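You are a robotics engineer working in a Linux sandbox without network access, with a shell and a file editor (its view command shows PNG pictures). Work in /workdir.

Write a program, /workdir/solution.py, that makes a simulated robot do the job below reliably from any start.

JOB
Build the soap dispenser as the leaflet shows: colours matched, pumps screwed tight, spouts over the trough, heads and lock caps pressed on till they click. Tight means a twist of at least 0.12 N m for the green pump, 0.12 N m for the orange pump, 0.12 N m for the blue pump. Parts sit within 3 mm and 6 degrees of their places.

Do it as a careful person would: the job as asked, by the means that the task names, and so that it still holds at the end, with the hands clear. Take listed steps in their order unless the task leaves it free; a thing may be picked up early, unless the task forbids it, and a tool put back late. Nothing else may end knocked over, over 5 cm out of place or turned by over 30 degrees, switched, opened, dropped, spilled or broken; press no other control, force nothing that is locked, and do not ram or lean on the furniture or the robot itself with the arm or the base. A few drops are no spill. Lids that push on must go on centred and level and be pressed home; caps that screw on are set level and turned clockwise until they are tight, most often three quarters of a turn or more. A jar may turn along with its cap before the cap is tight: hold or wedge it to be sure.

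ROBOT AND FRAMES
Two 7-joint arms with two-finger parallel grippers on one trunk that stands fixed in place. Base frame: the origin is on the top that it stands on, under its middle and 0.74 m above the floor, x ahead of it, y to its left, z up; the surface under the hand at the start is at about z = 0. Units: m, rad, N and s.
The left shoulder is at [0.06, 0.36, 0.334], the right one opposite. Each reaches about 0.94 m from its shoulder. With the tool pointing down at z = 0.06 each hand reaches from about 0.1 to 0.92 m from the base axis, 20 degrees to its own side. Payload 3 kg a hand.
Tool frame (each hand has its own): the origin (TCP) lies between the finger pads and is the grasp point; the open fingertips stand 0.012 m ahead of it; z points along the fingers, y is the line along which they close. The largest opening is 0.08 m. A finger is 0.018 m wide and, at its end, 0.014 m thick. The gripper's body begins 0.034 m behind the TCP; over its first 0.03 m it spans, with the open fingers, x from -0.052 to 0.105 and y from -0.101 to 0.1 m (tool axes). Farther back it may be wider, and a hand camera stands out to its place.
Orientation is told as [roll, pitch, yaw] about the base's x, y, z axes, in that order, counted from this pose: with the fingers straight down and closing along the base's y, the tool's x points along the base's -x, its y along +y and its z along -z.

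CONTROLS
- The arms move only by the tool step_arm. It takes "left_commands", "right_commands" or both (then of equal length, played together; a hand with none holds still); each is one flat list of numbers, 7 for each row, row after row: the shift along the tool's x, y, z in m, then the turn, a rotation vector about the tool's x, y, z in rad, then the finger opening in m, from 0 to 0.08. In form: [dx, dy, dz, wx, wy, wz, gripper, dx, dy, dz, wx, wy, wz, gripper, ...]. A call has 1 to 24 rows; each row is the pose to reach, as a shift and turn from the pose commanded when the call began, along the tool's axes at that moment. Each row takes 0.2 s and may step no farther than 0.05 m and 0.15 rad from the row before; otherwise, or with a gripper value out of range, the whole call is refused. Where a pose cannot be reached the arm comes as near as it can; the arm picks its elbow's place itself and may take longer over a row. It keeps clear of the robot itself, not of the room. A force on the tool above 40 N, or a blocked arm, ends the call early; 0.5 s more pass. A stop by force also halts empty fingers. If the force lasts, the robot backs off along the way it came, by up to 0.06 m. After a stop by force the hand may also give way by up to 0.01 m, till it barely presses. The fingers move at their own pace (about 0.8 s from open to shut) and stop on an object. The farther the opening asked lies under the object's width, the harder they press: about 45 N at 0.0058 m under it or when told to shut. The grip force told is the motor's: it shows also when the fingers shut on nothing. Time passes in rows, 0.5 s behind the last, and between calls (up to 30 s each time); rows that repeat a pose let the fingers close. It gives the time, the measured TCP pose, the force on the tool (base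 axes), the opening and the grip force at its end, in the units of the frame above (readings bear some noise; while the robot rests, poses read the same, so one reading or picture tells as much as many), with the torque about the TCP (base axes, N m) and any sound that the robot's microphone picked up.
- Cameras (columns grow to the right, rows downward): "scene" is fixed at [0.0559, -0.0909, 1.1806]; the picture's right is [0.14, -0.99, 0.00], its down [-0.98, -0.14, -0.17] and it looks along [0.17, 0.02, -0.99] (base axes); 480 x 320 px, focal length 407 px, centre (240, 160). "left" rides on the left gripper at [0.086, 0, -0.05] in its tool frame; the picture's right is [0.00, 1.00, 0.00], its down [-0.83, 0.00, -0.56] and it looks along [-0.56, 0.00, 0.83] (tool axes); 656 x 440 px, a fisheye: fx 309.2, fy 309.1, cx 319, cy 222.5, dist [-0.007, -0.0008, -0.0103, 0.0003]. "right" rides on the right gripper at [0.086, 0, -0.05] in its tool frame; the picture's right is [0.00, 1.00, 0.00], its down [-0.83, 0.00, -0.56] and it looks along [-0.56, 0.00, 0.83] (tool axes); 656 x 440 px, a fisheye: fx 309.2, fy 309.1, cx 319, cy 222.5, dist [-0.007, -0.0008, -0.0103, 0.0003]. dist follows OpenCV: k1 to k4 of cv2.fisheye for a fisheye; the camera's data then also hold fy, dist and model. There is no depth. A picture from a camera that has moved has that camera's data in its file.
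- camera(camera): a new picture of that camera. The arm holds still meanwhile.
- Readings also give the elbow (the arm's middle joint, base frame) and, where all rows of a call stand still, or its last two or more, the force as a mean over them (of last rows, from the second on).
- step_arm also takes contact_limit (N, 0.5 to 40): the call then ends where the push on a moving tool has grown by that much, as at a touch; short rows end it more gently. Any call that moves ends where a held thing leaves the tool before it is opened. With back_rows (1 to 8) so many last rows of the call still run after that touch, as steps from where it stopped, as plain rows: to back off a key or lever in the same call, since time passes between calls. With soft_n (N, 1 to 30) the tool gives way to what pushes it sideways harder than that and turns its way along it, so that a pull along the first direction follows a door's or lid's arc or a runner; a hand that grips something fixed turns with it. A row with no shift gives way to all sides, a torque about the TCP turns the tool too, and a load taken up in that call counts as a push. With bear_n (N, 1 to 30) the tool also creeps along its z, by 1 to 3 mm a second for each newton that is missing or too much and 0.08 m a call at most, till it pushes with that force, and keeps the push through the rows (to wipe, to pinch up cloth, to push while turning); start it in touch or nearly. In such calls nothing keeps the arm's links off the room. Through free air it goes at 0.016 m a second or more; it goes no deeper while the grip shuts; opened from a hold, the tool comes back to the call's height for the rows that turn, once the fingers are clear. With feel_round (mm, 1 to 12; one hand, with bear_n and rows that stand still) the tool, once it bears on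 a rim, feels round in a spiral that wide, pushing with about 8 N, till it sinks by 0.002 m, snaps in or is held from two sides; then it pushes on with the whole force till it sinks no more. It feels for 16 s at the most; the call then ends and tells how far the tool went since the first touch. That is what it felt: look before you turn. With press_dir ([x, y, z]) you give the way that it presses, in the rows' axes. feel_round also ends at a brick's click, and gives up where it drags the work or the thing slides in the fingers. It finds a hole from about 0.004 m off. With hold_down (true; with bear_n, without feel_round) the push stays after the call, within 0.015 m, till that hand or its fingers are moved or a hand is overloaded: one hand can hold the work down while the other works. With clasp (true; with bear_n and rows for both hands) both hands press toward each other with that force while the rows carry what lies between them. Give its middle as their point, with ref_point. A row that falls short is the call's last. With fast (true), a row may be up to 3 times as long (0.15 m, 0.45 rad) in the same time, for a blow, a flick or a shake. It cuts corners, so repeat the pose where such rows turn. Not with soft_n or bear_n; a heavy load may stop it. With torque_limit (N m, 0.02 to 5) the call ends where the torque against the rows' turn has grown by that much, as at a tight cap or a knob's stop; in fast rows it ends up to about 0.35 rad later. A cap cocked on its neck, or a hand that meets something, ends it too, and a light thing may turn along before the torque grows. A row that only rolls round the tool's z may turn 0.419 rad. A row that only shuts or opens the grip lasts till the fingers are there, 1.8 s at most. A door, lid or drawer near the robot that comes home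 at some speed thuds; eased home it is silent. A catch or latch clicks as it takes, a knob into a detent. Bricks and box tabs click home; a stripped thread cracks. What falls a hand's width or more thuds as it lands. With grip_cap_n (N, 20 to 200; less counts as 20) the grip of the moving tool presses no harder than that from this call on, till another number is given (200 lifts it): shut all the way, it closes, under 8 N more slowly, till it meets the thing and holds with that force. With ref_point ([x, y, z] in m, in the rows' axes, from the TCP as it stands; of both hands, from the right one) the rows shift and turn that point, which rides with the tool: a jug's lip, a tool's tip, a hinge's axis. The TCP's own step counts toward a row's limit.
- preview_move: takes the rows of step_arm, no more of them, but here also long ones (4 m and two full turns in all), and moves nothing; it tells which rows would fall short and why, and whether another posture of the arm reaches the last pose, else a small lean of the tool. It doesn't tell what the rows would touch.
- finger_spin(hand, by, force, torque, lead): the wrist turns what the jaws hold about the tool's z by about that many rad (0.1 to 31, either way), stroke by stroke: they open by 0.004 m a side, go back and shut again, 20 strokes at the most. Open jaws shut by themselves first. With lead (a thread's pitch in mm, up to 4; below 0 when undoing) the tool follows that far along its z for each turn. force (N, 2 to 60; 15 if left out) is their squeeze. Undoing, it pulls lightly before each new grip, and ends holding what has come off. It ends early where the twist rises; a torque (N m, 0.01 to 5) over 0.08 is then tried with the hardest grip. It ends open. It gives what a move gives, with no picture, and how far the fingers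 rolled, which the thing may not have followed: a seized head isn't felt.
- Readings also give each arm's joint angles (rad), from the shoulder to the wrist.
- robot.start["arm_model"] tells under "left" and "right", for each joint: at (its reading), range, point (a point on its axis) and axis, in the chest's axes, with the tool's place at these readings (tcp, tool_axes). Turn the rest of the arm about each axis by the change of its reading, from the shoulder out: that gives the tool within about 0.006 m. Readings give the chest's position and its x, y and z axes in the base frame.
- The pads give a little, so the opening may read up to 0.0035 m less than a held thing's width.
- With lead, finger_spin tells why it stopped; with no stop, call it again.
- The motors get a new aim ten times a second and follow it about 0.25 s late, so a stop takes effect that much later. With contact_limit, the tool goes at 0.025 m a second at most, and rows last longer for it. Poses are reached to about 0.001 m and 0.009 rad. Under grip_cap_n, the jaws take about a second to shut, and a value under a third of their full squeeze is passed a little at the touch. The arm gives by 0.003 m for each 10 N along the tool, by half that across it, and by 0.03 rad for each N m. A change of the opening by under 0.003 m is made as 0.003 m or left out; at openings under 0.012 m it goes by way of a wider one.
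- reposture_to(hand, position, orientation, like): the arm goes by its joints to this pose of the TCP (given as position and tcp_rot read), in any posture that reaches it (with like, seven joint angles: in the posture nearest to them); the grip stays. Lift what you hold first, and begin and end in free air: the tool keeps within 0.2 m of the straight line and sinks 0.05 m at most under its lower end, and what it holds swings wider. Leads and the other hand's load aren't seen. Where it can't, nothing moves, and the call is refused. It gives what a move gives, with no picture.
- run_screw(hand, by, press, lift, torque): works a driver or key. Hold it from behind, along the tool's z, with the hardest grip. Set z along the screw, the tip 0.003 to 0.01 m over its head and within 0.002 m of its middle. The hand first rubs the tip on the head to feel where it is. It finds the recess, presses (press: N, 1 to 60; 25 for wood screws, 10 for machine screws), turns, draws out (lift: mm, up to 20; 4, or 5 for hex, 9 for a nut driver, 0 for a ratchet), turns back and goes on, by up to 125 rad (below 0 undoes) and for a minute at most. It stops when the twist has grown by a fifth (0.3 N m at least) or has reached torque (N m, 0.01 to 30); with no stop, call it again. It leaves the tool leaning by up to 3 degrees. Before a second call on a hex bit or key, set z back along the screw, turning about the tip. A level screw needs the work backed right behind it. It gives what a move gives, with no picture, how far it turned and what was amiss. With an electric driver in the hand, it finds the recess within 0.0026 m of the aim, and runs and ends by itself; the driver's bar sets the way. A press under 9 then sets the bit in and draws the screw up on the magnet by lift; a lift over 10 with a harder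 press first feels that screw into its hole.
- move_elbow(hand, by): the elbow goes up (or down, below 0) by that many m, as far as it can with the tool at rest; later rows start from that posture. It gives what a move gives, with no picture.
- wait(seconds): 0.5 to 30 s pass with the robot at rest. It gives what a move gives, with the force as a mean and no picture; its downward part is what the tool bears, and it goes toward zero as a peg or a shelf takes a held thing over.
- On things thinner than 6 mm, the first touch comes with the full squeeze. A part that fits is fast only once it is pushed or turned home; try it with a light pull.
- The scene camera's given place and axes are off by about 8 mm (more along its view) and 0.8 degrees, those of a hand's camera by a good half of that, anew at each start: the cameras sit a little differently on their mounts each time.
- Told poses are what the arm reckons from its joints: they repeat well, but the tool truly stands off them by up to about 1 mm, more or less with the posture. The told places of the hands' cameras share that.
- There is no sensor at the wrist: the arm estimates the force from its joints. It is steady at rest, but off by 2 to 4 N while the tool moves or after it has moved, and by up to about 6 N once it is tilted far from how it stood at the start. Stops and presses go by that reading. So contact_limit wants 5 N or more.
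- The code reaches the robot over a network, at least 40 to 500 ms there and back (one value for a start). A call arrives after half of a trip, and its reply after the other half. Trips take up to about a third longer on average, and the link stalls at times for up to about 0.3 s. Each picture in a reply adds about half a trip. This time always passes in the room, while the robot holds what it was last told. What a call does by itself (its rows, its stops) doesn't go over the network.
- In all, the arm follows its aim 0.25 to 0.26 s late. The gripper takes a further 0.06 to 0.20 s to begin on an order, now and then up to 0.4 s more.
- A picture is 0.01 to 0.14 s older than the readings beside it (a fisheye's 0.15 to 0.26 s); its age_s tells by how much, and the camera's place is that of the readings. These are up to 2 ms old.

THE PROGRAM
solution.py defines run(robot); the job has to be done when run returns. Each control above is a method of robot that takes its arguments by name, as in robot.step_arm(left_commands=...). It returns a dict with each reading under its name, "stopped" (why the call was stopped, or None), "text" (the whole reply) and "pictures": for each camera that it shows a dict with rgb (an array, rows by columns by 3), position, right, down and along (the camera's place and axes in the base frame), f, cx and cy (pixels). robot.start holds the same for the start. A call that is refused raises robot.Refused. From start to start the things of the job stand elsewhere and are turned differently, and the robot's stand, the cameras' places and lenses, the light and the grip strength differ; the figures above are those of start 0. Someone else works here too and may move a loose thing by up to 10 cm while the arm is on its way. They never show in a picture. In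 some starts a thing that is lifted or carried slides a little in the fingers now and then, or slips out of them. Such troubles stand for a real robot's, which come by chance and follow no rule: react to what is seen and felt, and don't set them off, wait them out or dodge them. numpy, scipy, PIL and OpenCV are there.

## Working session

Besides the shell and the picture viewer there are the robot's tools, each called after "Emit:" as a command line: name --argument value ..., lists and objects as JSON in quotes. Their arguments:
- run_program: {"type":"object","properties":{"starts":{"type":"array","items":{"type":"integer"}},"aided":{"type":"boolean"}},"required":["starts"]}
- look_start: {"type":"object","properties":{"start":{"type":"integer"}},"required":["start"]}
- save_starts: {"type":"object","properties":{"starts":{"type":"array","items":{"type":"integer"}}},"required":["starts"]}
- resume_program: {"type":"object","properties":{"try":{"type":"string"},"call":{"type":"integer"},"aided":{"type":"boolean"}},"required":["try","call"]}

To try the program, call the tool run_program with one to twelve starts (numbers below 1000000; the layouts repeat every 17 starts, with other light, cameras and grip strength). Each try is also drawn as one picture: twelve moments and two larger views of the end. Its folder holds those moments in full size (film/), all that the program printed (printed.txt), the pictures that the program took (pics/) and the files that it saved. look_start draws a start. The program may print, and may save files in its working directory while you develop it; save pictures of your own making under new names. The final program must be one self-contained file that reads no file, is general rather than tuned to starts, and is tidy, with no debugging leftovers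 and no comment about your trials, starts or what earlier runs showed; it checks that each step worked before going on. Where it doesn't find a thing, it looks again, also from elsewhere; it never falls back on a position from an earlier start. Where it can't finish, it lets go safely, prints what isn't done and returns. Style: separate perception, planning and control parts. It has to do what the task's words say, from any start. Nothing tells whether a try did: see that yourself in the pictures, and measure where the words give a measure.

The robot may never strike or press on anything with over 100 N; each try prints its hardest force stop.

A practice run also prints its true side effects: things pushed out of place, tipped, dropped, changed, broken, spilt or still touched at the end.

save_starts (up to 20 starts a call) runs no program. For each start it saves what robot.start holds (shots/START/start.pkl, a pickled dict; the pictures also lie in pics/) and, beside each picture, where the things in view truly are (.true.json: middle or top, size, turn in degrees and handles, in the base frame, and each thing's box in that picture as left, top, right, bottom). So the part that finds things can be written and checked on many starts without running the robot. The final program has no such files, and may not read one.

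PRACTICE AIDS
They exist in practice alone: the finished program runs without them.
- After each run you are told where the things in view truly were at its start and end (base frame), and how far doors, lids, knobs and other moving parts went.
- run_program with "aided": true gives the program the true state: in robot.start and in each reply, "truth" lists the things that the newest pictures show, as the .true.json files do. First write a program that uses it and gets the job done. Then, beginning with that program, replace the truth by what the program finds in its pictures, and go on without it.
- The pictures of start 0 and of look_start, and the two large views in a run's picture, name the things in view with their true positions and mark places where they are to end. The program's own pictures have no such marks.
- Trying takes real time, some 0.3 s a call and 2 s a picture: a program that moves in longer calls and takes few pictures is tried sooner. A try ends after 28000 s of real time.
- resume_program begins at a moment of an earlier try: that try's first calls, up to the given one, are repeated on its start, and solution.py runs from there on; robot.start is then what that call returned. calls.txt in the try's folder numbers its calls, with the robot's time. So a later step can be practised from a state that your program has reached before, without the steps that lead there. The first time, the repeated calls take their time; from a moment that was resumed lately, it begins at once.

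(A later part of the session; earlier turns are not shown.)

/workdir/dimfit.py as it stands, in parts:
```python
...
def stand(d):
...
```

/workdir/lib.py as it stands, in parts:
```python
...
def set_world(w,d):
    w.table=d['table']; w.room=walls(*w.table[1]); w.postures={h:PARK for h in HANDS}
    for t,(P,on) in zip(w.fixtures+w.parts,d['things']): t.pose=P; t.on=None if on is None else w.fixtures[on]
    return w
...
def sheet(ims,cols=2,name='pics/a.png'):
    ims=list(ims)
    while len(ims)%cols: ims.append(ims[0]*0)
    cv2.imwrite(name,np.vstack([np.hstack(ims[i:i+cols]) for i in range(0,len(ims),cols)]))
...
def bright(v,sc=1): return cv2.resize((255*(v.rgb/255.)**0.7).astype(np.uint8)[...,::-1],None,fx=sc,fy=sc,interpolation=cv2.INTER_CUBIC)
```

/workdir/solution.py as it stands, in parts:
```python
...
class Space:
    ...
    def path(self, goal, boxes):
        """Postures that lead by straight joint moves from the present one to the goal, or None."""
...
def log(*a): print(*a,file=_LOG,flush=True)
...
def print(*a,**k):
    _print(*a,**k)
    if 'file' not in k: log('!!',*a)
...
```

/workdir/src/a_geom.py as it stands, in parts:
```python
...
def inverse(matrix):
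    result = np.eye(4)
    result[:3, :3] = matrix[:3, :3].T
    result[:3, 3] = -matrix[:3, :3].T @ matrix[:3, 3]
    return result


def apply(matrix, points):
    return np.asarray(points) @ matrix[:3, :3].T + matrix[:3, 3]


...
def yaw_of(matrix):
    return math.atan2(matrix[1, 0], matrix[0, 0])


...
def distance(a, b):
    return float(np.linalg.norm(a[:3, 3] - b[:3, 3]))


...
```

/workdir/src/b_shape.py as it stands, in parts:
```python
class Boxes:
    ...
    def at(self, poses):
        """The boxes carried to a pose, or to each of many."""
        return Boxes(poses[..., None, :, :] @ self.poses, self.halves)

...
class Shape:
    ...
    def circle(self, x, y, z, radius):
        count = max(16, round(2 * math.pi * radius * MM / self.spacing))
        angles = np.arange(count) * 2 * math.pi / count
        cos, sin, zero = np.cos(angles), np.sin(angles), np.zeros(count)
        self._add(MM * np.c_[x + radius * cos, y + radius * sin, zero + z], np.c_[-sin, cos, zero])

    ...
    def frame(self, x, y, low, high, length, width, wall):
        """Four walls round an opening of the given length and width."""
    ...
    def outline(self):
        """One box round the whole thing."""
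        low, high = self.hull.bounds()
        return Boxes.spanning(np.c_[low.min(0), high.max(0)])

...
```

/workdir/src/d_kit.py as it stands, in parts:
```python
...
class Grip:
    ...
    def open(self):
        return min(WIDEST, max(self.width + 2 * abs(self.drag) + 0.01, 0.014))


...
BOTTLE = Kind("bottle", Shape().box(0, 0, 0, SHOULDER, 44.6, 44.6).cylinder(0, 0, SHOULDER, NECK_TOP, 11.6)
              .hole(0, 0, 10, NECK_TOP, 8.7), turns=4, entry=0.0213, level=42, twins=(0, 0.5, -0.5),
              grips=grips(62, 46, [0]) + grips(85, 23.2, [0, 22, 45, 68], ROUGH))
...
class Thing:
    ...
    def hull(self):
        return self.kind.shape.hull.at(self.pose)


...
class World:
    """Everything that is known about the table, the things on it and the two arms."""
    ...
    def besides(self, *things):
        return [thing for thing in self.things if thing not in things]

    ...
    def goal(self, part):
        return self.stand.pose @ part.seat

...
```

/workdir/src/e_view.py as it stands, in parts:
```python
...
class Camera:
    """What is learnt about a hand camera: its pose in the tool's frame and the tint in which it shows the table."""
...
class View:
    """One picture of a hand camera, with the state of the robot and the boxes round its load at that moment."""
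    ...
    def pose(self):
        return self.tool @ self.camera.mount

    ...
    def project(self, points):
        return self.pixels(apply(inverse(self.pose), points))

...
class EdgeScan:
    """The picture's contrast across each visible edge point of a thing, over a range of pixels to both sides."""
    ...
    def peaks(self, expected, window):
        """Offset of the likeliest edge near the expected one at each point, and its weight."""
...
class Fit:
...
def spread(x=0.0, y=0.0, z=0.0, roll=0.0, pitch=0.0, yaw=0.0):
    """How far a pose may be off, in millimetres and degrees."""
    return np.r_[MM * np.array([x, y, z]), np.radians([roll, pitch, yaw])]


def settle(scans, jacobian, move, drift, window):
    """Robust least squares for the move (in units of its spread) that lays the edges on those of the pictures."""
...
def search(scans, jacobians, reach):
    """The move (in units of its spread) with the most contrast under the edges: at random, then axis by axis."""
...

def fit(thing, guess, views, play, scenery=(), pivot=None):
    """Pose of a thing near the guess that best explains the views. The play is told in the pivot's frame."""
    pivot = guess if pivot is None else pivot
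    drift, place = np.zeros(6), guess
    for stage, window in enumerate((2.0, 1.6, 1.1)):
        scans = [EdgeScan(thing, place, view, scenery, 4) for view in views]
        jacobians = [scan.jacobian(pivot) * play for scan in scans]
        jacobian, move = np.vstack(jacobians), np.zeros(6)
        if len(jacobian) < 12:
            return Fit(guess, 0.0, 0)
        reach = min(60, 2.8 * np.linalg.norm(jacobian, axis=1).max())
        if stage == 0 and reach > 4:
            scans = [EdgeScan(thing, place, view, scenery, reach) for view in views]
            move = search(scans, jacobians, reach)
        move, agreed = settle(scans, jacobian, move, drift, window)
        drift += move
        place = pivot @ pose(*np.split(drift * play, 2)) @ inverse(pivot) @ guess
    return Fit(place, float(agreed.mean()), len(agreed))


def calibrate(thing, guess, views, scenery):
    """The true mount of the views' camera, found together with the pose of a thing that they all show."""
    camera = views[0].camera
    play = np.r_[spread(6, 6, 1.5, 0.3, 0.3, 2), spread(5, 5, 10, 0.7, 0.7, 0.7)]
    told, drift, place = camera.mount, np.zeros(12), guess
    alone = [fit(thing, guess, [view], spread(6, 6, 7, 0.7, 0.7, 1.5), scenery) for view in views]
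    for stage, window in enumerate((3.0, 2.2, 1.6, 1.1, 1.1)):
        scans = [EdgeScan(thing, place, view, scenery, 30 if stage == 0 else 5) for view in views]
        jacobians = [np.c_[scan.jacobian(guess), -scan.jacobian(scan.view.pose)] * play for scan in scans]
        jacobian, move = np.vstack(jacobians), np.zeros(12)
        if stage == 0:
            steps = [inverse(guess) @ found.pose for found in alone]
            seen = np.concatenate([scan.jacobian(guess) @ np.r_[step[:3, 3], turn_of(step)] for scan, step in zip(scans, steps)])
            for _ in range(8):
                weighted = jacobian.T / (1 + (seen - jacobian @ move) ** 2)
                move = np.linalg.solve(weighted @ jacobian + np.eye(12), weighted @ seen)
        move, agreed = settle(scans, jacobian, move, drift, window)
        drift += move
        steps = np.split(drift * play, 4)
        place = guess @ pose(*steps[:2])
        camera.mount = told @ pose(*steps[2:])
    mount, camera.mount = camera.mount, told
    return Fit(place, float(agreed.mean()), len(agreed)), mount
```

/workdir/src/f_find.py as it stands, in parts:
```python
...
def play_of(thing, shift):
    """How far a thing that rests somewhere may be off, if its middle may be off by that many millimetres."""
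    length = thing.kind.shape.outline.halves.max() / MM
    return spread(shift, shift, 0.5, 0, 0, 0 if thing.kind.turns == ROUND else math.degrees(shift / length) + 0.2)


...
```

```bash
cd /workdir; cat >> lib.py <<'E'

def lv(run,n):
    """a logged view and the world at that time"""
    d=pickle.load(open(f'{run}/v{n}.pkl','rb')); w=set_world(World(),d['world'])
    for k in d['world'].get('in_hand',[]): w.parts[k].in_hand=True
    load=d['load'] and w.parts[d['load'][0]].kind.shape.hull.at(d['load'][1])
    v=View(d['pic'],d['tool'],d['opening'],Camera(d['mount'],d['tint']),d['balls'],load); v.rgb=d['pic']['rgb']; v.side=d['hand']; v.load=d['load']; v.n=n
    return v,w
def crop(v,point,half=60,size=400,label='',draw=()):
    c=v.project(np.array([point]))[0]; sc=size/(2*half)
    M=np.array([[-sc,0,size/2+sc*c[0]],[0,-sc,size/2+sc*c[1]]])
    im=cv2.warpAffine(v.rgb,M,(size,size),flags=cv2.INTER_CUBIC); im=(255*(im/255.)**0.7).astype(np.uint8)[...,::-1].copy()
    for pts,col in draw:
        for q in v.project(pts)@M[:,:2].T+M[:,2]: cv2.circle(im,(int(q[0]*16),int(q[1]*16)),12,col,-1,cv2.LINE_AA,4)
    cv2.putText(im,label,(3,14),0,0.5,(0,255,255)); return im
E
cat > t27.py <<'E'
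from lib import *
run=sys.argv[1]; ims=[]
for a in sys.argv[2:]:
    n,k=a.split(':')[:2]; half=int(a.split(':')[2]) if a.count(':')>1 else 70
    v,w=lv(run,int(n)); 
    p=w.parts[int(k.strip('g'))]; P=w.goal(p) if k.endswith('g') else p.pose
    ims.append(crop(v,apply(P,p.kind.shape.outline.poses[0,:3,3]),half,400,a,[(EdgeScan(p,P,v,w.besides(p),2).points,(255,0,255))]))
sheet(ims,4)
E
python t27.py runs/026_start5 60:2 61:2 62:2:90 63:2:90 66:2g 67:2g 70:2g 71:2g; grep -n "orange name" runs/026_start5/log.txt | cut -c1-140
```

```text
22:== t=239.2 cpu=56 take orange name plate right grip#1 0.3+0.6+0.5 
25:     fit v37 orange name plate 3.0 [0.7 -0.2 -0.1|0.0 0.0 0.3] 0.93/72
26:     fit v37 orange name plate 1.0 [0.0 -0.0 -0.0|0.0 0.0 0.0] 0.90/72
27:     fit v38 orange name plate 1.0 [0.2 0.3 -0.1|0.0 0.0 -0.1] 0.77/178
29:     fit v39 orange name plate 1.0 [1.3 -0.2 0.1|-0.2 -0.4 0.4] 0.82/62
30:     fit v39 orange name plate 4.0 [2.9 -0.2 -2.4|-0.2 -2.5 0.5] 0.85/60
33:     fit v40 orange name plate 1.0 [-0.1 0.3 0.1|-0.1 -0.1 -0.7] 0.66/62
34:     fit v40 orange name plate 4.0 [-2.3 0.2 5.2|0.0 -1.8 -0.6] 0.79/70
40:!! orange name plate: it does not go into its seat
42:     fit v53 orange name plate 1.0 [1.3 0.1 -0.0|0.1 -0.6 -0.1] 0.71/66
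43:     fit v53 orange name plate 4.0 [3.2 -0.0 -3.3|0.0 -2.4 -0.3] 0.89/64
44:     fit v54 orange name plate 1.0 [0.1 -0.2 0.0|-0.4 0.1 0.3] 0.88/64
45:     fit v54 orange name plate 4.0 [0.5 -0.2 -1.0|-0.4 0.4 0.3] 0.92/62
48:     fit v55 orange name plate 3.0 [0.2 0.3 0.0|0.0 0.0 0.1] 0.83/77
49:     fit v55 orange name plate 1.0 [0.0 0.0 0.0|0.0 0.0 0.0] 0.82/77
50:== t=386.4 cpu=63 take orange name plate right grip#1 0.3+0.1+0.5 
51:     fit v56 orange name plate 3.0 [6.0 -0.1 0.1|0.0 0.0 0.4] 0.66/77
52:     fit v56 orange name plate 1.0 [0.5 0.0 0.1|0.0 0.0 0.0] 0.69/77
53:     fit v57 orange name plate 1.0 [-0.0 -0.2 0.1|0.0 0.0 -0.2] 0.62/194
55:     fit v58 orange name plate 1.0 [0.3 -0.2 -0.0|-0.5 -0.1 -0.2] 0.53/62
56:     fit v58 orange name plate 4.0 [-5.7 0.1 -1.4|0.2 1.7 0.3] 0.66/68
59:     fit v59 orange name plate 1.0 [-0.3 0.0 -0.0|-0.3 -0.3 0.1] 0.56/70
60:     fit v59 orange name plate 4.0 [-1.6 0.0 3.8|-0.1 -2.6 0.1] 0.70/76
```

View /workdir/pics/a.png

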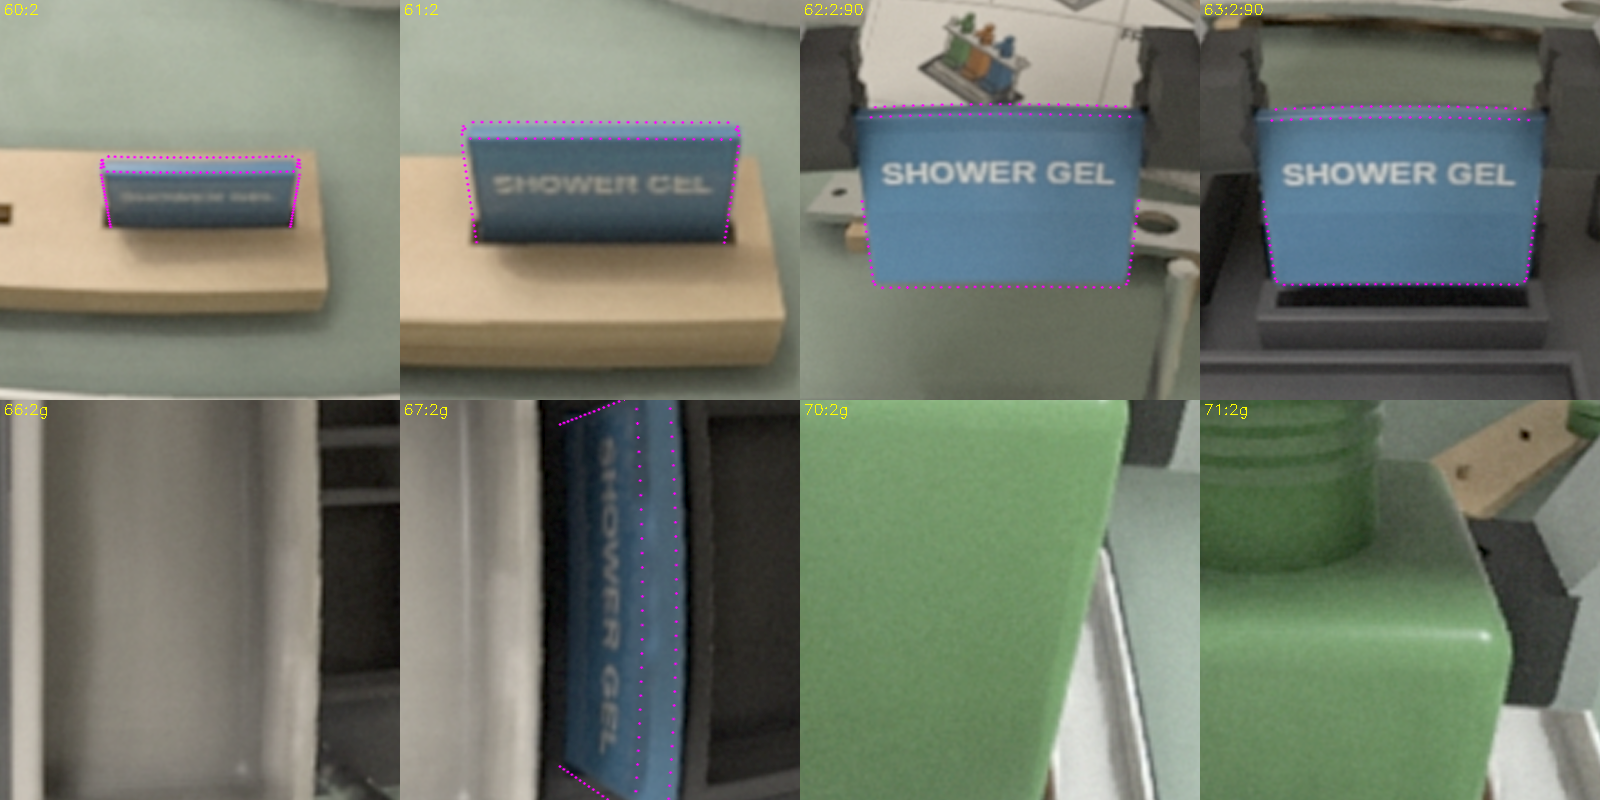

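```bash
cd /workdir; cat > t28.py <<'E'
from lib import *
run=sys.argv[1]; k=int(sys.argv[2]); ims=[]
for n in range(int(sys.argv[3]),int(sys.argv[4])):
    try: v,w=lv(run,n)
    except FileNotFoundError: continue
    p=w.parts[k]; P=w.goal(p); sc=EdgeScan(p,P,v,w.besides(p),2)
    d=distance(v.pose,P)
    if len(sc.points)>50 and d<0.3:
        f=fit(p,P,[v],spread(1,0.5,4,2,4,1),w.besides(p))
        ims.append(crop(v,apply(P,p.kind.shape.outline.poses[0,:3,3]),min(150,12/d),300,f'{n} {(inverse(P)@f.pose)[2,3]*1000:.1f} {f.support:.2f}',[(sc.points,(255,0,255))]))
sheet(ims[:20],5)
E
python t28.py runs/026_start5 2 63 130; tail -5 runs/026_start5/printed.txt
```

```text
orange name plate: it does not go into its seat
blue pump: it is not on its seat
the dispenser is built
```

View /workdir/pics/a.png

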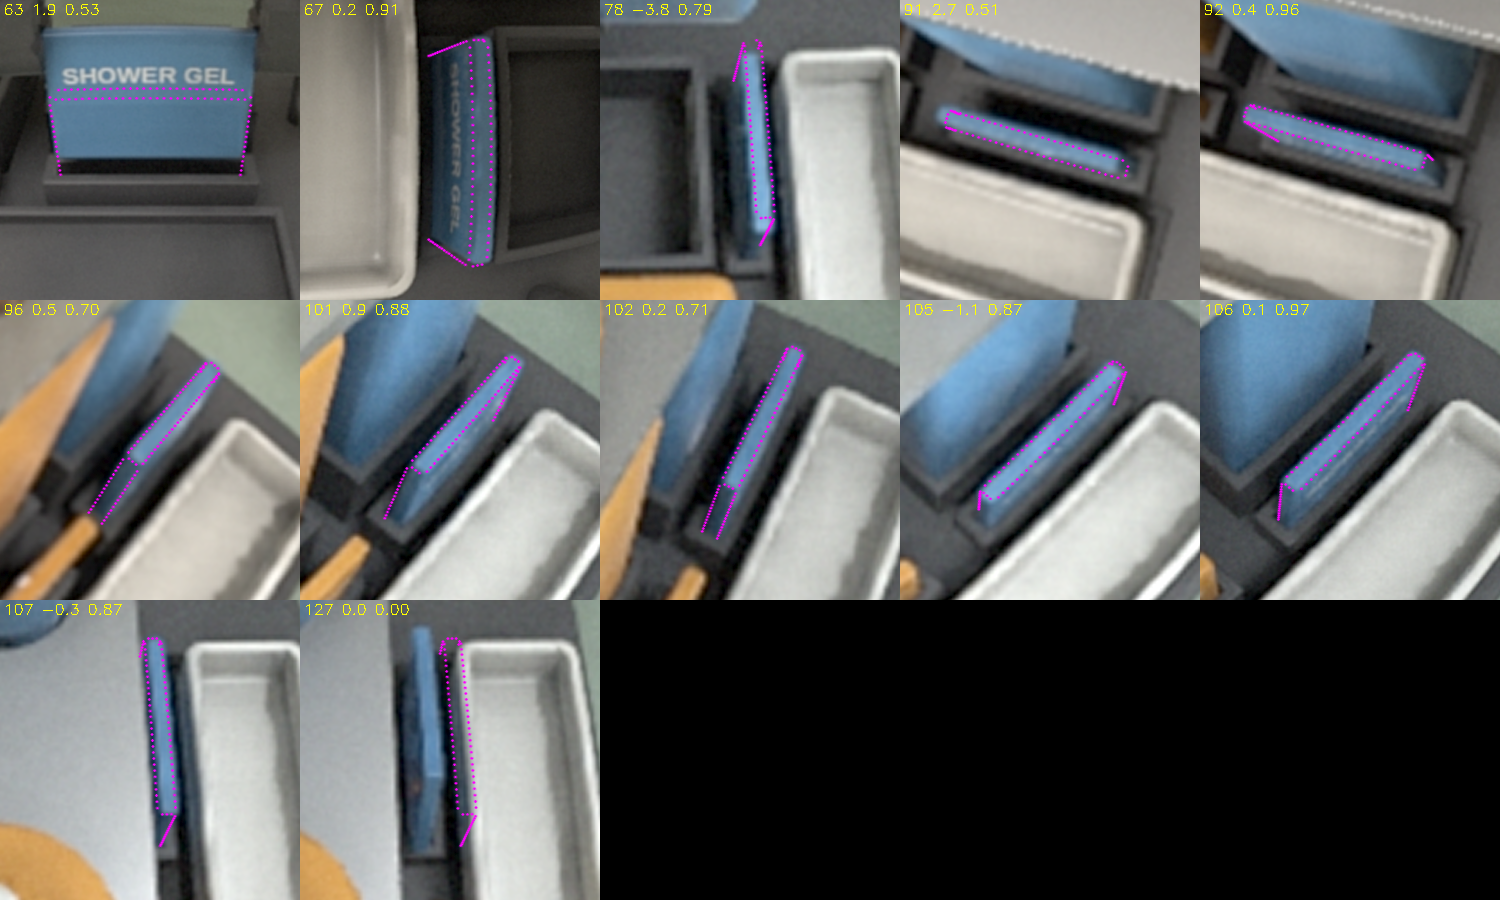

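```bash
cd /workdir; grep -n "screw blue pump" -B14 -A32 runs/026_start5/log.txt | cut -c1-130 | head -60; cat > t29.py <<'E'
from lib import *
run=sys.argv[1]; ims=[]
for n in sys.argv[2:]:
    v,w=lv(run,int(n)); im=cv2.resize(bright(v)[::-1,::-1],None,fx=0.75,fy=0.75,interpolation=cv2.INTER_AREA); cv2.putText(im,n,(3,16),0,0.6,(0,255,255)); ims.append(im)
sheet(ims,3)
E
python t29.py runs/026_start5 106 107 122 123 124 125 126 127 128
```

```text
260-     fit v104 blue pump 1.0 [0.1 -0.2 -0.3|0.0 0.0 0.0] 0.75/384
261-   took True w=0.0304
262-     fit v105 blue pump 1.0 [-0.1 0.1 0.2|0.0 -0.5 -0.0] 0.63/232
263-     fit v105 blue pump 4.0 [-0.8 0.1 0.7|0.0 -0.9 -0.0] 0.63/232
264-     fit v105 stand 3.0 [-0.8 0.0 -0.2|0.0 0.0 0.2] 0.93/122
265-     fit v105 stand 1.0 [0.1 0.0 -0.2|0.0 0.0 -0.0] 0.88/132
266-     fit v106 blue pump 1.0 [-0.3 -0.0 0.0|0.1 0.5 -0.0] 0.58/159
267-     fit v106 blue pump 4.0 [-0.4 0.0 0.0|0.1 0.6 -0.0] 0.58/156
268-     fit v106 stand 1.0 [-0.2 0.5 0.8|0.0 0.0 -0.1] 0.79/162
269-     fit v106 blue bottle 0.7 [-0.2 0.0 -0.1|0.0 0.0 0.1] 0.67/78
270-   miss [[-0.5, -0.3], [-0.5, -0.4]]
271-     t=1141.6 z=123.5 F=[-1.3 -0.1 -0.6] Tz=0.09 w=0.0304  stopped in row 6 (left hand): the force on the tool changed by as m
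272-   touch [0.3 -0.4 7.8|-0.2 0.1 -0.1]
273-   seated [0.3 -0.4 7.8|-0.2 0.1 -0.1] fast=False
274:== t=1146.2 screw blue pump
275-     fit v107 stand 3.0 [0.2 -5.2 -0.0|0.0 0.0 -0.1] 0.67/141
276-     fit v107 stand 1.0 [-0.1 -1.1 0.0|0.0 0.0 0.2] 0.61/46
277-     fit v107 blue pump 0.7 [0.4 2.2 6.5|0.0 0.0 0.0] 0.17/211
278-!! blue pump: it is not on its seat
279-locate 3 12 doubt ['blue pump'] moved ['blue pump[260.5 -133.6 101.9|0.0 0.0 -15.8]']
280-locate 4 14 doubt [] moved []
281-== t=1231.5 cpu=100 take blue pump left grip#0 0.0+0.1+0.1 
282-     fit v122 blue pump 3.0 [-0.7 -0.1 0.0|0.0 0.0 0.0] 0.69/181
283-     fit v122 blue pump 1.0 [0.0 0.0 0.0|0.0 0.0 0.0] 0.69/181
284-     fit v123 blue pump 1.0 [0.0 -0.0 -0.0|0.0 0.0 0.0] 0.69/362
285-   took True w=0.0315
286-     fit v124 blue pump 1.0 [-0.7 0.3 1.2|0.4 0.8 -0.0] 0.58/227
287-     fit v124 blue pump 4.0 [-1.3 0.2 1.7|0.5 0.7 -0.0] 0.59/227
288-     fit v124 stand 3.0 [7.1 -9.5 -0.1|0.0 0.0 0.0] 0.52/214
289-     fit v124 stand 1.0 [0.0 0.0 -0.1|0.0 0.0 -0.2] 0.64/201
290-     fit v125 blue pump 1.0 [-0.6 -0.1 0.3|0.1 0.5 0.0] 0.57/229
291-     fit v125 blue pump 4.0 [-0.7 -0.1 0.0|0.1 2.0 0.0] 0.56/229
292-     fit v125 stand 3.0 [-0.1 5.5 0.1|0.0 0.0 -0.2] 0.60/229
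293-     fit v125 stand 1.0 [0.0 0.0 -0.0|0.0 0.0 -0.0] 0.73/181
294-     fit v126 blue pump 1.0 [0.0 0.0 0.0|0.0 -0.0 -0.0] 0.52/157
295-     fit v126 blue pump 4.0 [0.0 0.0 0.1|0.0 -0.2 -0.0] 0.52/157
296-     fit v126 stand 1.0 [-1.9 -2.0 -0.0|0.0 0.0 -0.1] 0.62/167
297-     fit v126 blue bottle 0.7 [-0.1 0.5 -0.0|0.0 0.0 -0.0] 0.02/52
298-   miss [[1.2, 0.2], [1.0, 0.1]]
299-     t=1270.9 z=127.2 F=[ 2.5  0.8 -0.1] Tz=0.04 w=0.0308  stopped in row 6 (left hand): the force on the tool changed by as m
300-   touch [-1.5 -1.6 13.4|0.0 -0.0 0.3]
301-     t=1279.6 z=121.7 F=[-0.3  1.1  0.4] Tz=-0.03 w=0.0304  stopped in row 5 (left hand): it sank and bears again, or is held 
302-   seated [-3.6 -7.7 7.9|0.4 -0.1 0.5] fast=False
303:== t=1284.4 screw blue pump
304-     fit v127 stand 3.0 [-0.6 3.6 -0.0|0.0 0.0 2.6] 0.68/66
305-     fit v127 stand 1.0 [1.0 -0.2 -0.1|0.0 0.0 -0.3] 0.72/58
306-     fit v127 blue pump 0.7 [1.7 1.6 4.0|0.0 0.0 -0.0] 0.71/207
307-     t=1327.3 z=118.8 F=[-0.4 -0.2 -1.1] Tz=0.13 w=0.0304  stopped in row 10 (left hand): the torque grew by the amount asked;
308-     t=1370.0 z=118.7 F=[ 0.5 -0.1 -1.2] Tz=0.03 w=0.0304  stopped in row 3 (left hand): the torque grew by the amount asked; 
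309-     t=1377.5 z=118.8 F=[ 0.4  0.8 -1.4] Tz=0.00 w=0.0308  stopped in row 3 (left hand): the torque grew by the amount asked; 
310-     t=1384.9 z=119.2 F=[ 1.  -0.4 -1.2] Tz=0.06 w=0.0308  stopped in row 3 (left hand): the torque grew by the amount asked; 
311-     t=1393.5 z=118.5 F=[-0.8 -0.5 -0.9] Tz=0.08 w=0.03  stopped in row 9 (left hand): the torque grew by the amount asked; th
312-   screwed t=1399.2
313-== t=1399.2 cpu=103 take green pump head right grip#47 1.5+2.0+0.5 
314-     fit v128 head board 3.0 [0.1 -0.2 -0.7|0.0 0.0 0.1] 0.71/215
315-     fit v128 head board 1.0 [0.1 0.1 -0.2|0.0 0.0 0.0] 0.72/215
316-     fit v128 green pump head 3.0 [-0.2 0.2 -0.1|0.0 0.0 -0.3] 0.71/161
317-     fit v128 green pump head 1.0 [-0.0 0.0 -0.0|0.0 0.0 0.0] 0.73/161
318-     fit v129 green pump head 1.0 [0.2 -0.3 0.5|0.0 0.0 -0.2] 0.70/329
319-   took True w=0.0217
```

View /workdir/pics/a.png

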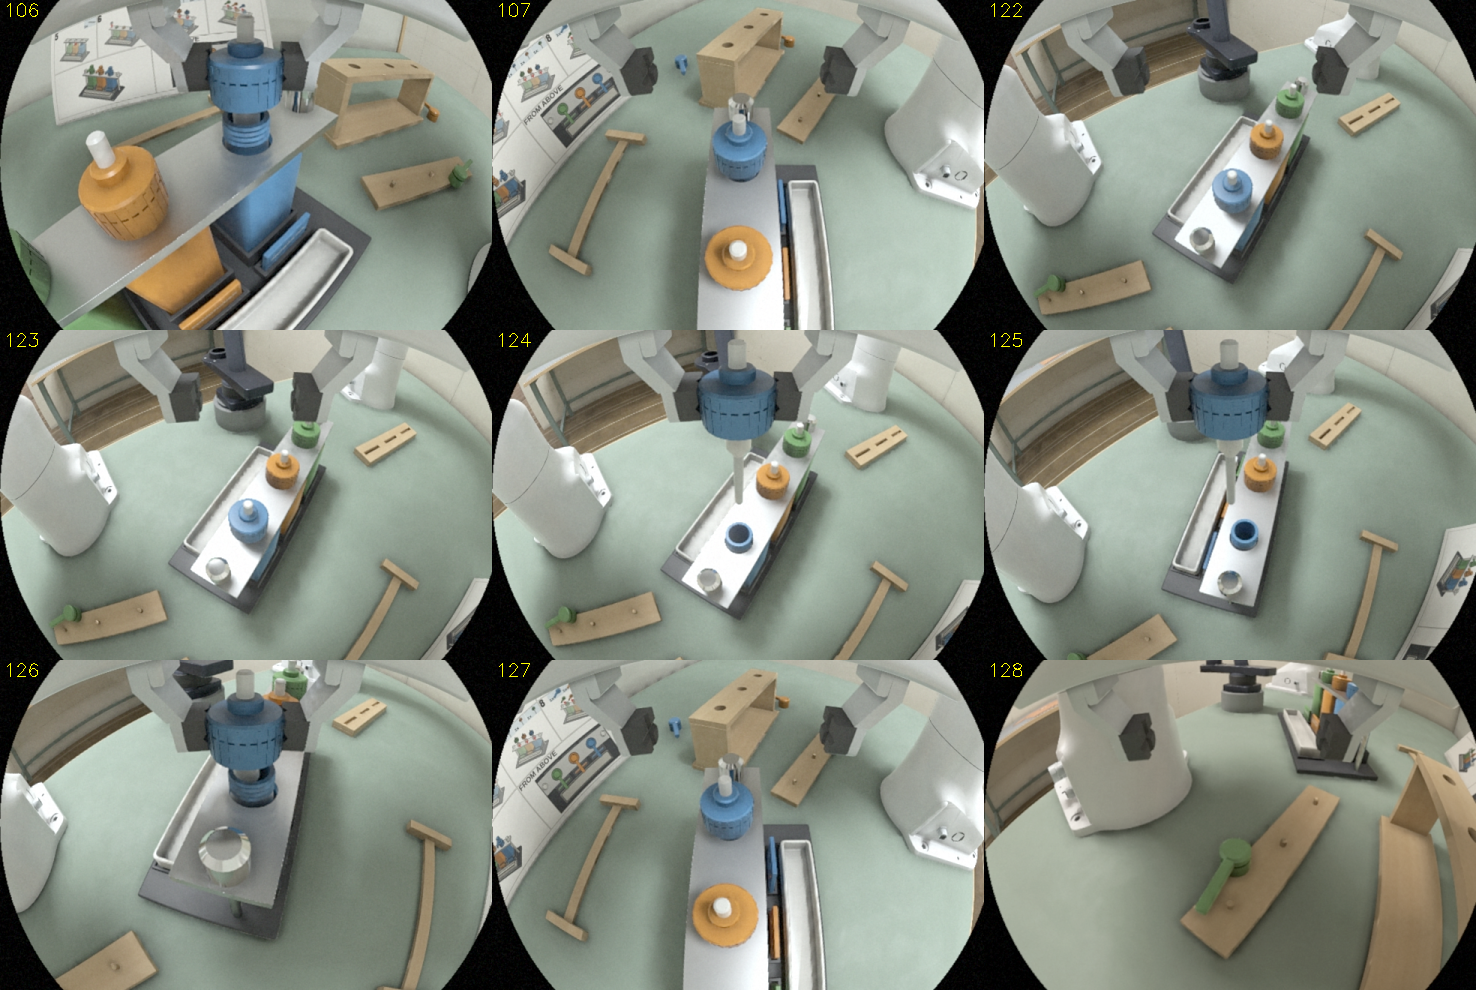

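```bash
cd /workdir; python t27.py runs/026_start0 46:0:90 47:0:90 50:1:90 51:1:90 54:2:90 76:2:90 77:2:90 95:2:90; cat > t30.py <<'E'
from lib import *
import os
for r in sorted(glob.glob('runs/026*')): print(r, time.ctime(os.path.getmtime(r+'/log.txt')), time.ctime(os.path.getmtime(r+'/solution.py')))
E
python t30.py; tail -3 runs/026_start5/calls.txt | cut -c1-200; grep -n "truth" dev/e8.py dev/e9.py dev/base.py | head; cat start0/pics/000_scene.true.json 2>/dev/null | head -c 600; ls shots/0 shots/0/pics; head -c 900 shots/0/pics/000_scene.true.json
```

```text
runs/026_start0 Mon Dec 28 08:29:41 2026 Mon Dec 28 08:07:24 2026
runs/026_start5 Mon Dec 28 08:41:49 2026 Mon Dec 28 08:07:24 2026
898 1572.7 s step_arm
899 1574.8 s reposture_to
900 1577.3 s reposture_to
dev/base.py:34:            pickle.dump({'pic':p,'pose':s.pose(h) if h!='scene' else None,'truth':rep.get('truth')},open(name+'.pkl','wb'))
shots/0:
pics
start.pkl

shots/0/pics:
000_left.json
000_left.png
000_left.true.json
000_right.json
000_right.png
000_right.true.json
000_scene.json
000_scene.png
000_scene.true.json
{"time_s": 0.0, "things": [{"name": "dispenser stand", "centre": [0.287, -0.115, 0.054], "size": [0.252, 0.121, 0.107], "yaw": -98.0, "tilt": 0, "foot_top_z": [0.0, 0.107], "box": [213, 127, 306, 189]}, {"name": "green square bottle", "centre": [0.342, 0.374, 0.051], "size": [0.046, 0.046, 0.102], "yaw": -97.0, "tilt": 0, "foot_top_z": [0.0, 0.102], "box": [83, 99, 111, 124]}, {"name": "green name plate", "centre": [0.235, 0.123, 0.022], "size": [0.044, 0.004, 0.032], "yaw": -103.0, "tilt": 0, "foot_top_z": [0.006, 0.038], "box": [168, 157, 184, 166]}, {"name": "orange square bottle", "centre": [0.157, 0.097, 0.051], "size": [0.046, 0.046, 0.102], "yaw": 57.0, "tilt": 0, "foot_top_z": [0.0,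 0.102], "box": [166, 176, 192, 200]}, {"name": "orange name plate", "centre": [0.251, 0.191, 0.022], "size": [0.044, 0.004, 0.032], "yaw": -103.0, "tilt": 0, "foot_top_z": [0.006, 0.038], "box": [146,
```

View /workdir/pics/a.png

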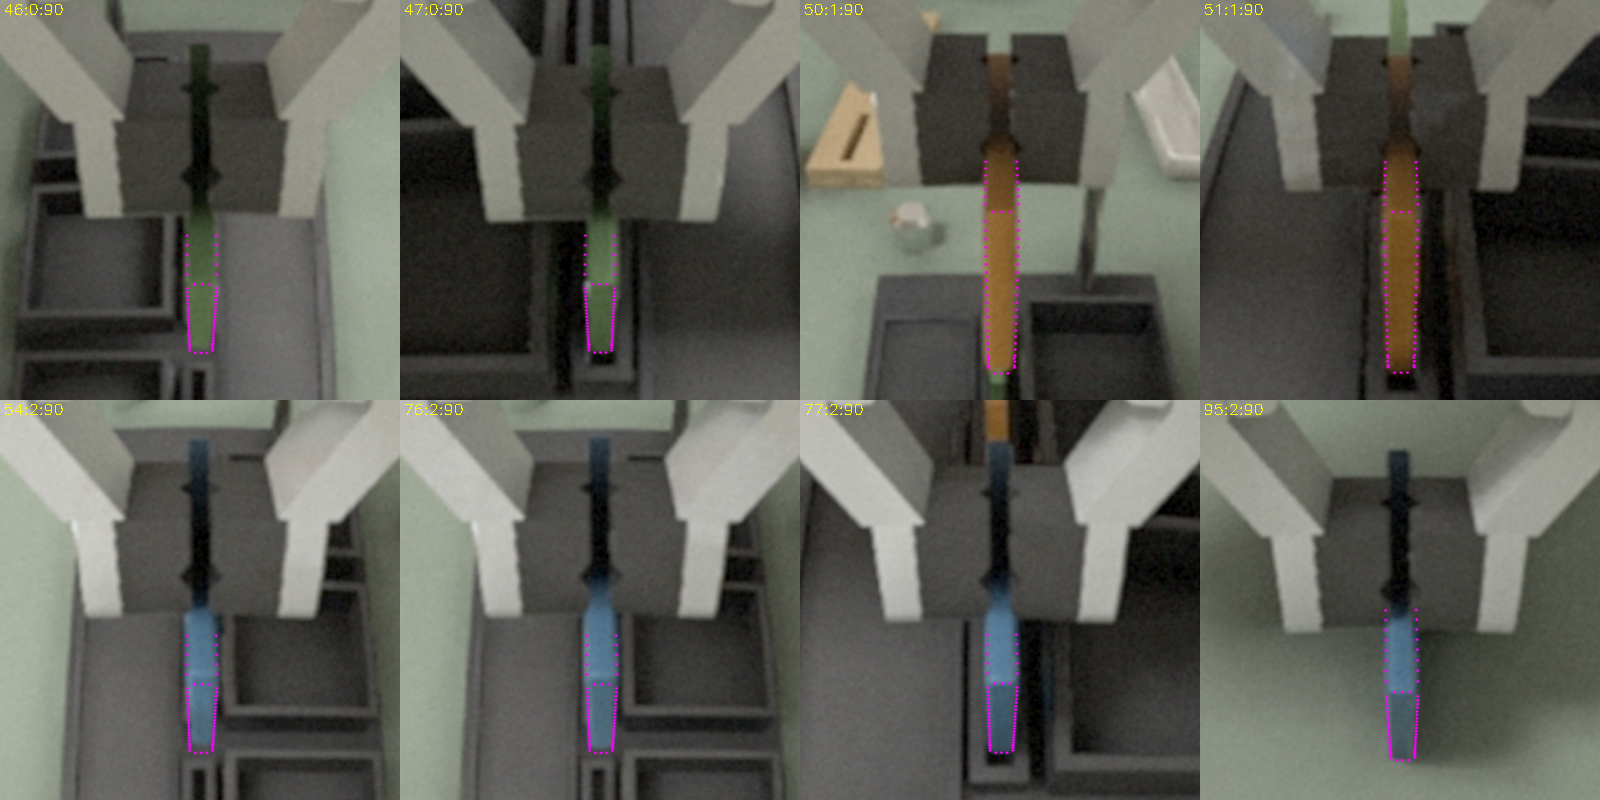

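```bash
cd /workdir; for r in runs/021* runs/022* runs/026*; do echo $r $(ls -l --time-style=+%T -tr $r | awk 'NR>1{print $6,$7}' | sed -n '1,2p;$p' | tr '\n' ' ') $(wc -l < $r/calls.txt); done; ls -l --time-style=+%T runs/026_start5/v{30,60,90,120}.pkl runs/026_start0/v{30,60,90,120}.pkl; du -sh runs; df -h . | tail -1
```

```text
runs/021_start0 00:00:00 film.png 00:00:00 calls.txt 07:01:19 film 123
runs/021_start1 00:00:00 film.png 00:00:00 calls.txt 07:01:10 film 106
runs/021_start2 00:00:00 film.png 00:00:00 calls.txt 07:00:59 film 111
runs/021_start5 00:00:00 film.png 00:00:00 calls.txt 07:01:33 film 119
runs/021_start6 00:00:00 film.png 00:00:00 calls.txt 07:01:04 film 106
runs/021_start7 00:00:00 film.png 00:00:00 calls.txt 07:01:03 film 109
runs/021_start8 00:00:00 film.png 00:00:00 calls.txt 07:00:51 film 97
runs/022_start26 00:00:00 film.png 00:00:00 calls.txt 07:24:40 film 117
runs/022_start27 00:00:00 film.png 00:00:00 calls.txt 07:24:00 film 116
runs/022_start28 00:00:00 film.png 00:00:00 calls.txt 07:25:26 film 140
runs/022_start29 00:00:00 film.png 00:00:00 calls.txt 07:24:45 film 119
runs/022_start30 00:00:00 film.png 00:00:00 calls.txt 07:24:41 film 122
runs/022_start31 00:00:00 film.png 00:00:00 calls.txt 07:24:16 film 119
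runs/022_start32 00:00:00 film.png 00:00:00 calls.txt 07:24:13 film 120
runs/022_start33 00:00:00 film.png 00:00:00 calls.txt 07:25:04 film 123
runs/022_start6 00:00:00 film.png 00:00:00 calls.txt 07:24:34 film 123
runs/026_start0 00:00:00 film.png 00:00:00 calls.txt 08:30:13 film 792
runs/026_start5 00:00:00 film.png 00:00:00 calls.txt 08:42:25 film 900
-rw-r--r-- 1 agent agent 872328 08:23:36 runs/026_start0/v120.pkl
-rw-r--r-- 1 agent agent 869142 08:09:49 runs/026_start0/v30.pkl
-rw-r--r-- 1 agent agent 872330 08:15:16 runs/026_start0/v60.pkl
-rw-r--r-- 1 agent agent 872330 08:20:18 runs/026_start0/v90.pkl
-rw-r--r-- 1 agent agent 872334 08:31:34 runs/026_start5/v120.pkl
-rw-r--r-- 1 agent agent 869142 08:09:52 runs/026_start5/v30.pkl
-rw-r--r-- 1 agent agent 872330 08:16:04 runs/026_start5/v60.pkl
-rw-r--r-- 1 agent agent 872335 08:21:38 runs/026_start5/v90.pkl
1.9G	runs
/dev/vda        252G  3.3G   78G   5% /
```

```bash
cd /workdir
python - <<'E'
import re
s=open('src/e_view.py').read()
old=s[s.index('def fit(thing, guess'):s.index('def calibrate')]
new='''def scan_group(thing, place, riders, views, scenery, reach):
    """Edge scans of a thing at the place and of the things that ride on it."""
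    group = [replace(thing, pose=place)] + [replace(rider, pose=place @ inverse(thing.pose) @ rider.pose) for rider in riders]
    return [EdgeScan(member, member.pose, view, [other for other in [*scenery, *group] if other is not member], reach)
            for member in group for view in views]


def fit(thing, guess, views, play, scenery=(), pivot=None, riders=()):
    """Pose of a thing near the guess that best explains the views. The play is told in the pivot's frame."""
    pivot = guess if pivot is None else pivot
    drift, place = np.zeros(6), guess
    for stage, window in enumerate((2.0, 1.6, 1.1)):
        scans = scan_group(thing, place, riders, views, scenery, 4)
        jacobians = [scan.jacobian(pivot) * play for scan in scans]
        jacobian, move = np.vstack(jacobians), np.zeros(6)
        if len(jacobian) < 12:
            return Fit(guess, 0.0, 0)
        reach = min(60, 2.8 * np.linalg.norm(jacobian, axis=1).max())
        if stage == 0 and reach > 4:
            scans = scan_group(thing, place, riders, views, scenery, reach)
            move = search(scans, jacobians, reach)
        move, agreed = settle(scans, jacobian, move, drift, window)
        drift += move
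        place = pivot @ pose(*np.split(drift * play, 2)) @ inverse(pivot) @ guess
    return Fit(place, float(agreed.mean()), len(agreed))


'''
s=s.replace(old,new); open('src/e_view.py','w').write(s)
E
cat > t31.py <<'E'
from lib import *
# assembly fit over the views of a run, always starting from the same reference pose
run=sys.argv[1]; v,w=lv(run,int(sys.argv[2])); ref=w.stand.pose
def sh(T): return '['+' '.join(f'{x:5.1f}' for x in T[:3,3]*1000)+f'|{np.degrees(yaw_of(T)):5.1f}]'
for n in range(int(sys.argv[3]),int(sys.argv[4])):
    v,w=lv(run,n)
    if distance(v.pose,ref)>0.3: continue
    if v.load: w.parts[v.load[0]].in_hand=True
    w.move(w.stand,ref); R=[p for p in w.parts if p.seated and not p.in_hand]
    for p in R: p.pose=w.goal(p) if p.kind is not BOTTLE else w.goal(p)
    t=time.process_time()
    a=fit(w.stand,ref,[v],play_of(w.stand,3),w.besides(w.stand),ref)
    b=fit(w.stand,ref,[v],play_of(w.stand,3),w.besides(w.stand,*R),ref,R); t=time.process_time()-t
    c=fit(w.stand,ref,[v],play_of(w.stand,7),w.besides(w.stand,*R),ref,R)
    print(n,v.side[0],len(R),*[f'{sh(inverse(ref)@f.pose)} {f.support:.2f}/{f.count:4d}' for f in (a,b,c)],f'{t:.1f}')
E
python t31.py runs/026_start5 67 66 140
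```

```text
66 r 3 [  0.0   0.0  -0.0|  0.0] 0.90/ 315 [  0.0   0.0  -0.0|  0.0] 0.90/ 315 [  0.0   0.0  -0.0|  0.0] 0.90/ 315 0.3
67 r 3 [ -0.5   0.8   0.6| -0.0] 0.86/ 321 [ -0.5   0.8   0.5|  0.0] 0.69/ 511 [ -0.5   0.8   0.5|  0.0] 0.69/ 511 0.4
71 l 4 [  1.1  -0.1  -0.3|  0.3] 0.66/ 197 [  0.4  -1.1   0.1| -0.6] 0.61/ 401 [  0.7  -1.0  -0.3| -0.2] 0.66/ 399 0.4
74 l 5 [ -0.2  -0.2   0.3| -0.1] 0.90/ 224 [ -0.1  -0.1   0.2|  0.0] 0.69/ 780 [ -0.1  -0.1   0.2|  0.0] 0.69/ 780 0.4
75 l 5 [  2.8  -0.4   0.1| -0.1] 0.84/  25 [ -0.6  -0.5  -0.1|  0.0] 0.60/ 496 [ -0.6  -0.5  -0.1|  0.0] 0.60/ 496 0.3
78 l 6 [ -0.5   0.6   0.4| -0.2] 0.80/ 213 [ -0.2   0.4  -0.0| -0.1] 0.67/ 792 [ -0.2   0.4   0.0| -0.1] 0.67/ 792 0.4
79 l 6 [ -0.5  -2.1   0.3|  0.9] 0.58/  60 [  0.2  -0.4  -0.2|  0.0] 0.62/ 499 [ -1.1  -0.5  -0.4| -0.0] 0.59/ 486 0.3
80 l 7 [ -1.2   1.1   0.3| -0.4] 0.62/ 323 [ -1.2   0.5   0.2| -0.5] 0.58/ 746 [ -1.2   0.6   0.2| -0.5] 0.59/ 745 0.4
81 l 7 [ -0.3  -0.9   0.1|  0.1] 0.68/ 217 [ -0.3  -1.3   0.0|  0.2] 0.59/ 288 [ -0.3  -1.3   0.0|  0.2] 0.58/ 289 0.3
82 l 7 [  0.0   0.0   0.0| -0.0] 0.00/   0 [  0.0   0.1   0.0| -0.1] 0.99/  76 [  0.0   0.1   0.0| -0.1] 0.99/  76 0.1
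83 l 7 [ -0.5  -0.5   0.2| -0.1] 0.80/  51 [ -0.5  -0.2   0.9| -0.1] 0.62/ 579 [ -0.5  -0.2   0.9| -0.1] 0.62/ 579 0.3
84 l 7 [  0.0   0.0   0.0| -0.0] 0.00/   0 [ -0.5  -0.1   0.2| -0.1] 1.00/ 149 [ -0.5  -0.1   0.2| -0.1] 1.00/ 149 0.1
86 l 8 [ -2.6   3.5   0.2| -1.6] 0.53/ 159 [ -2.5   0.1  -0.2|  0.0] 0.54/ 167 [ -0.1  -5.7   0.1|  3.1] 0.47/ 189 0.3
87 l 8 [  0.9  -1.0   0.0| -0.3] 0.67/ 123 [  0.6  -0.8   0.6| -0.3] 0.74/ 436 [  0.6  -0.8   0.6| -0.3] 0.75/ 436 0.2
88 l 8 [  1.9  -1.1   0.0| -0.2] 0.89/ 123 [  1.8  -1.2   0.3| -0.2] 0.63/ 267 [  1.8  -1.2   0.2| -0.2] 0.63/ 268 0.2
89 r 9 [  1.6  -0.0  -0.5|  0.1] 0.81/ 257 [  0.3   0.0   0.5|  0.1] 0.67/1321 [  0.3   0.0   0.5|  0.1] 0.67/1321 0.5
90 r 9 [  2.1  -0.2   0.1|  0.0] 0.57/ 210 [  1.0  -0.4   0.6| -0.2] 0.58/ 685 [  1.0  -0.4   0.6| -0.2] 0.58/ 685 0.5
91 r 9 [ -0.5  -0.2   0.0| -0.1] 0.73/ 299 [ -0.4   0.1   1.5|  0.0] 0.68/1537 [ -0.4   0.1   1.4|  0.0] 0.68/1537 0.6
92 r 9 [ -0.6  -0.1   0.2|  0.0] 0.85/ 276 [ -0.5   0.1   1.1|  0.1] 0.75/1373 [ -0.5   0.1   1.1|  0.1] 0.75/1373 0.6
96 r 10 [  0.1  -0.1  -0.2|  0.1] 0.80/ 254 [ -0.4   0.0   0.8|  0.0] 0.69/1274 [ -0.4   0.0   0.8|  0.0] 0.69/1275 0.6
97 l 11 [  0.8  -0.3  -0.0| -0.2] 0.78/ 114 [ -0.1  -0.0   1.6| -0.1] 0.68/1486 [ -0.1  -0.0   1.6| -0.1] 0.68/1486 0.5
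101 l 11 [ -0.4  -0.1   0.5| -0.0] 0.77/ 256 [ -0.9  -0.0   1.4| -0.1] 0.70/1514 [ -0.9  -0.0   1.3| -0.1] 0.70/1514 0.6
102 l 12 [  0.3  -0.1  -0.2| -0.1] 0.72/ 251 [ -0.6   0.0   1.2| -0.1] 0.62/1762 [ -0.6   0.0   1.2| -0.1] 0.62/1762 0.7
105 l 12 [ -0.6  -0.1  -0.2|  0.2] 0.84/ 140 [ -0.8  -0.0   1.1|  0.1] 0.72/1215 [ -0.9  -0.0   1.1|  0.1] 0.73/1215 0.6
106 l 12 [ -0.8   0.5   0.4|  0.1] 0.77/ 170 [ -1.0   0.5   0.7|  0.0] 0.54/1030 [ -1.0   0.5   0.8|  0.0] 0.54/1030 0.6
107 l 13 [ -0.2  -4.2   0.1| -0.3] 0.72/  79 [ -0.3   0.4   0.7| -0.0] 0.57/ 983 [ -0.4   0.4   0.7| -0.0] 0.57/ 983 0.5
112 l 12 [  0.2  -7.3  -0.4|  0.1] 0.69/ 211 [ -0.3   0.5   0.9|  0.1] 0.67/1287 [ -0.3   0.6   0.9|  0.1] 0.67/1287 0.6
126 l 12 [  4.1  -5.5  -0.1| -0.4] 0.61/ 196 [  5.3   2.3   0.4| -0.2] 0.58/ 580 [  5.4   2.4   0.4| -0.2] 0.59/ 581 0.5
127 l 13 [  5.9   1.7   0.1| -0.3] 0.56/  54 [  6.2   2.4   1.4| -0.7] 0.55/1078 [  6.2   2.3   1.4| -0.7] 0.55/1077 0.4
130 r 13 [  6.0   1.7  -0.3| -0.3] 0.80/ 230 [  6.3   1.6   0.1| -0.5] 0.70/1869 [  6.3   1.6   0.1| -0.5] 0.70/1869 0.8
131 r 13 [  6.1   1.8  -0.1| -0.2] 0.77/ 208 [  6.4   1.7   0.6| -0.5] 0.63/1568 [  6.4   1.7   0.6| -0.5] 0.63/1568 0.7
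134 r 14 [  5.8   1.4  -0.3| -0.4] 0.66/ 236 [  5.7   1.7   0.6| -0.5] 0.70/1724 [  5.7   1.7   0.6| -0.5] 0.70/1724 0.7
135 r 14 [  5.7   1.2  -0.3| -0.4] 0.88/ 256 [  5.8   1.5   0.4| -0.6] 0.63/1662 [  5.8   1.5   0.4| -0.6] 0.63/1662 0.7
138 l 15 [  5.7   4.4  -0.2| -0.6] 0.59/ 226 [  5.5   1.4   0.4| -0.8] 0.51/1617 [  5.5   1.5   0.4| -0.8] 0.51/1617 0.7
139 l 15 [  6.1   4.7   0.1| -0.6] 0.40/ 286 [  5.8   1.6   0.8| -0.6] 0.47/1567 [  5.8   1.6   0.8| -0.6] 0.47/1567 0.7
```

```bash
cd /workdir; cat > t32.py <<'E'
from lib import *
run=sys.argv[1]; ims=[]
for n in sys.argv[2:]:
    v,w=lv(run,int(n))
    R=[p for p in w.parts if p.seated and not p.in_hand]
    for p in R: p.pose=w.goal(p)
    f=fit(w.stand,w.stand.pose,[v],play_of(w.stand,3),w.besides(w.stand,*R),w.stand.pose,R)
    S=scan_group(w.stand,f.pose,R,[v],w.besides(w.stand,*R),4)
    good=[];bad=[]
    for s in S:
        o,st=s.peaks(np.zeros(len(s.points)),1.1); ok=(st>0.15)&(abs(o)<0.9); good.append(s.points[ok]); bad.append(s.points[~ok])
    P=np.vstack(good+bad); u=v.project(P); c=(u.min(0)+u.max(0))/2; half=np.ptp(u,axis=0).max()/2+8; size=800; sc=size/2/half
    M=np.array([[-sc,0,size/2+sc*c[0]],[0,-sc,size/2+sc*c[1]]])
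    im=cv2.warpAffine(v.rgb,M,(size,size),flags=cv2.INTER_CUBIC); im=(255*(im/255.)**0.7).astype(np.uint8)[...,::-1].copy()
    for pts,col in ((good,(0,255,0)),(bad,(255,0,255))):
        for q in v.project(np.vstack(pts))@M[:,:2].T+M[:,2]: cv2.circle(im,(int(q[0]*16),int(q[1]*16)),12,col,-1,cv2.LINE_AA,4)
    cv2.putText(im,n,(3,16),0,0.6,(0,255,255)); ims.append(im)
sheet(ims,2)
E
python t32.py runs/026_start5 91 130
```

```text
(no output)
```

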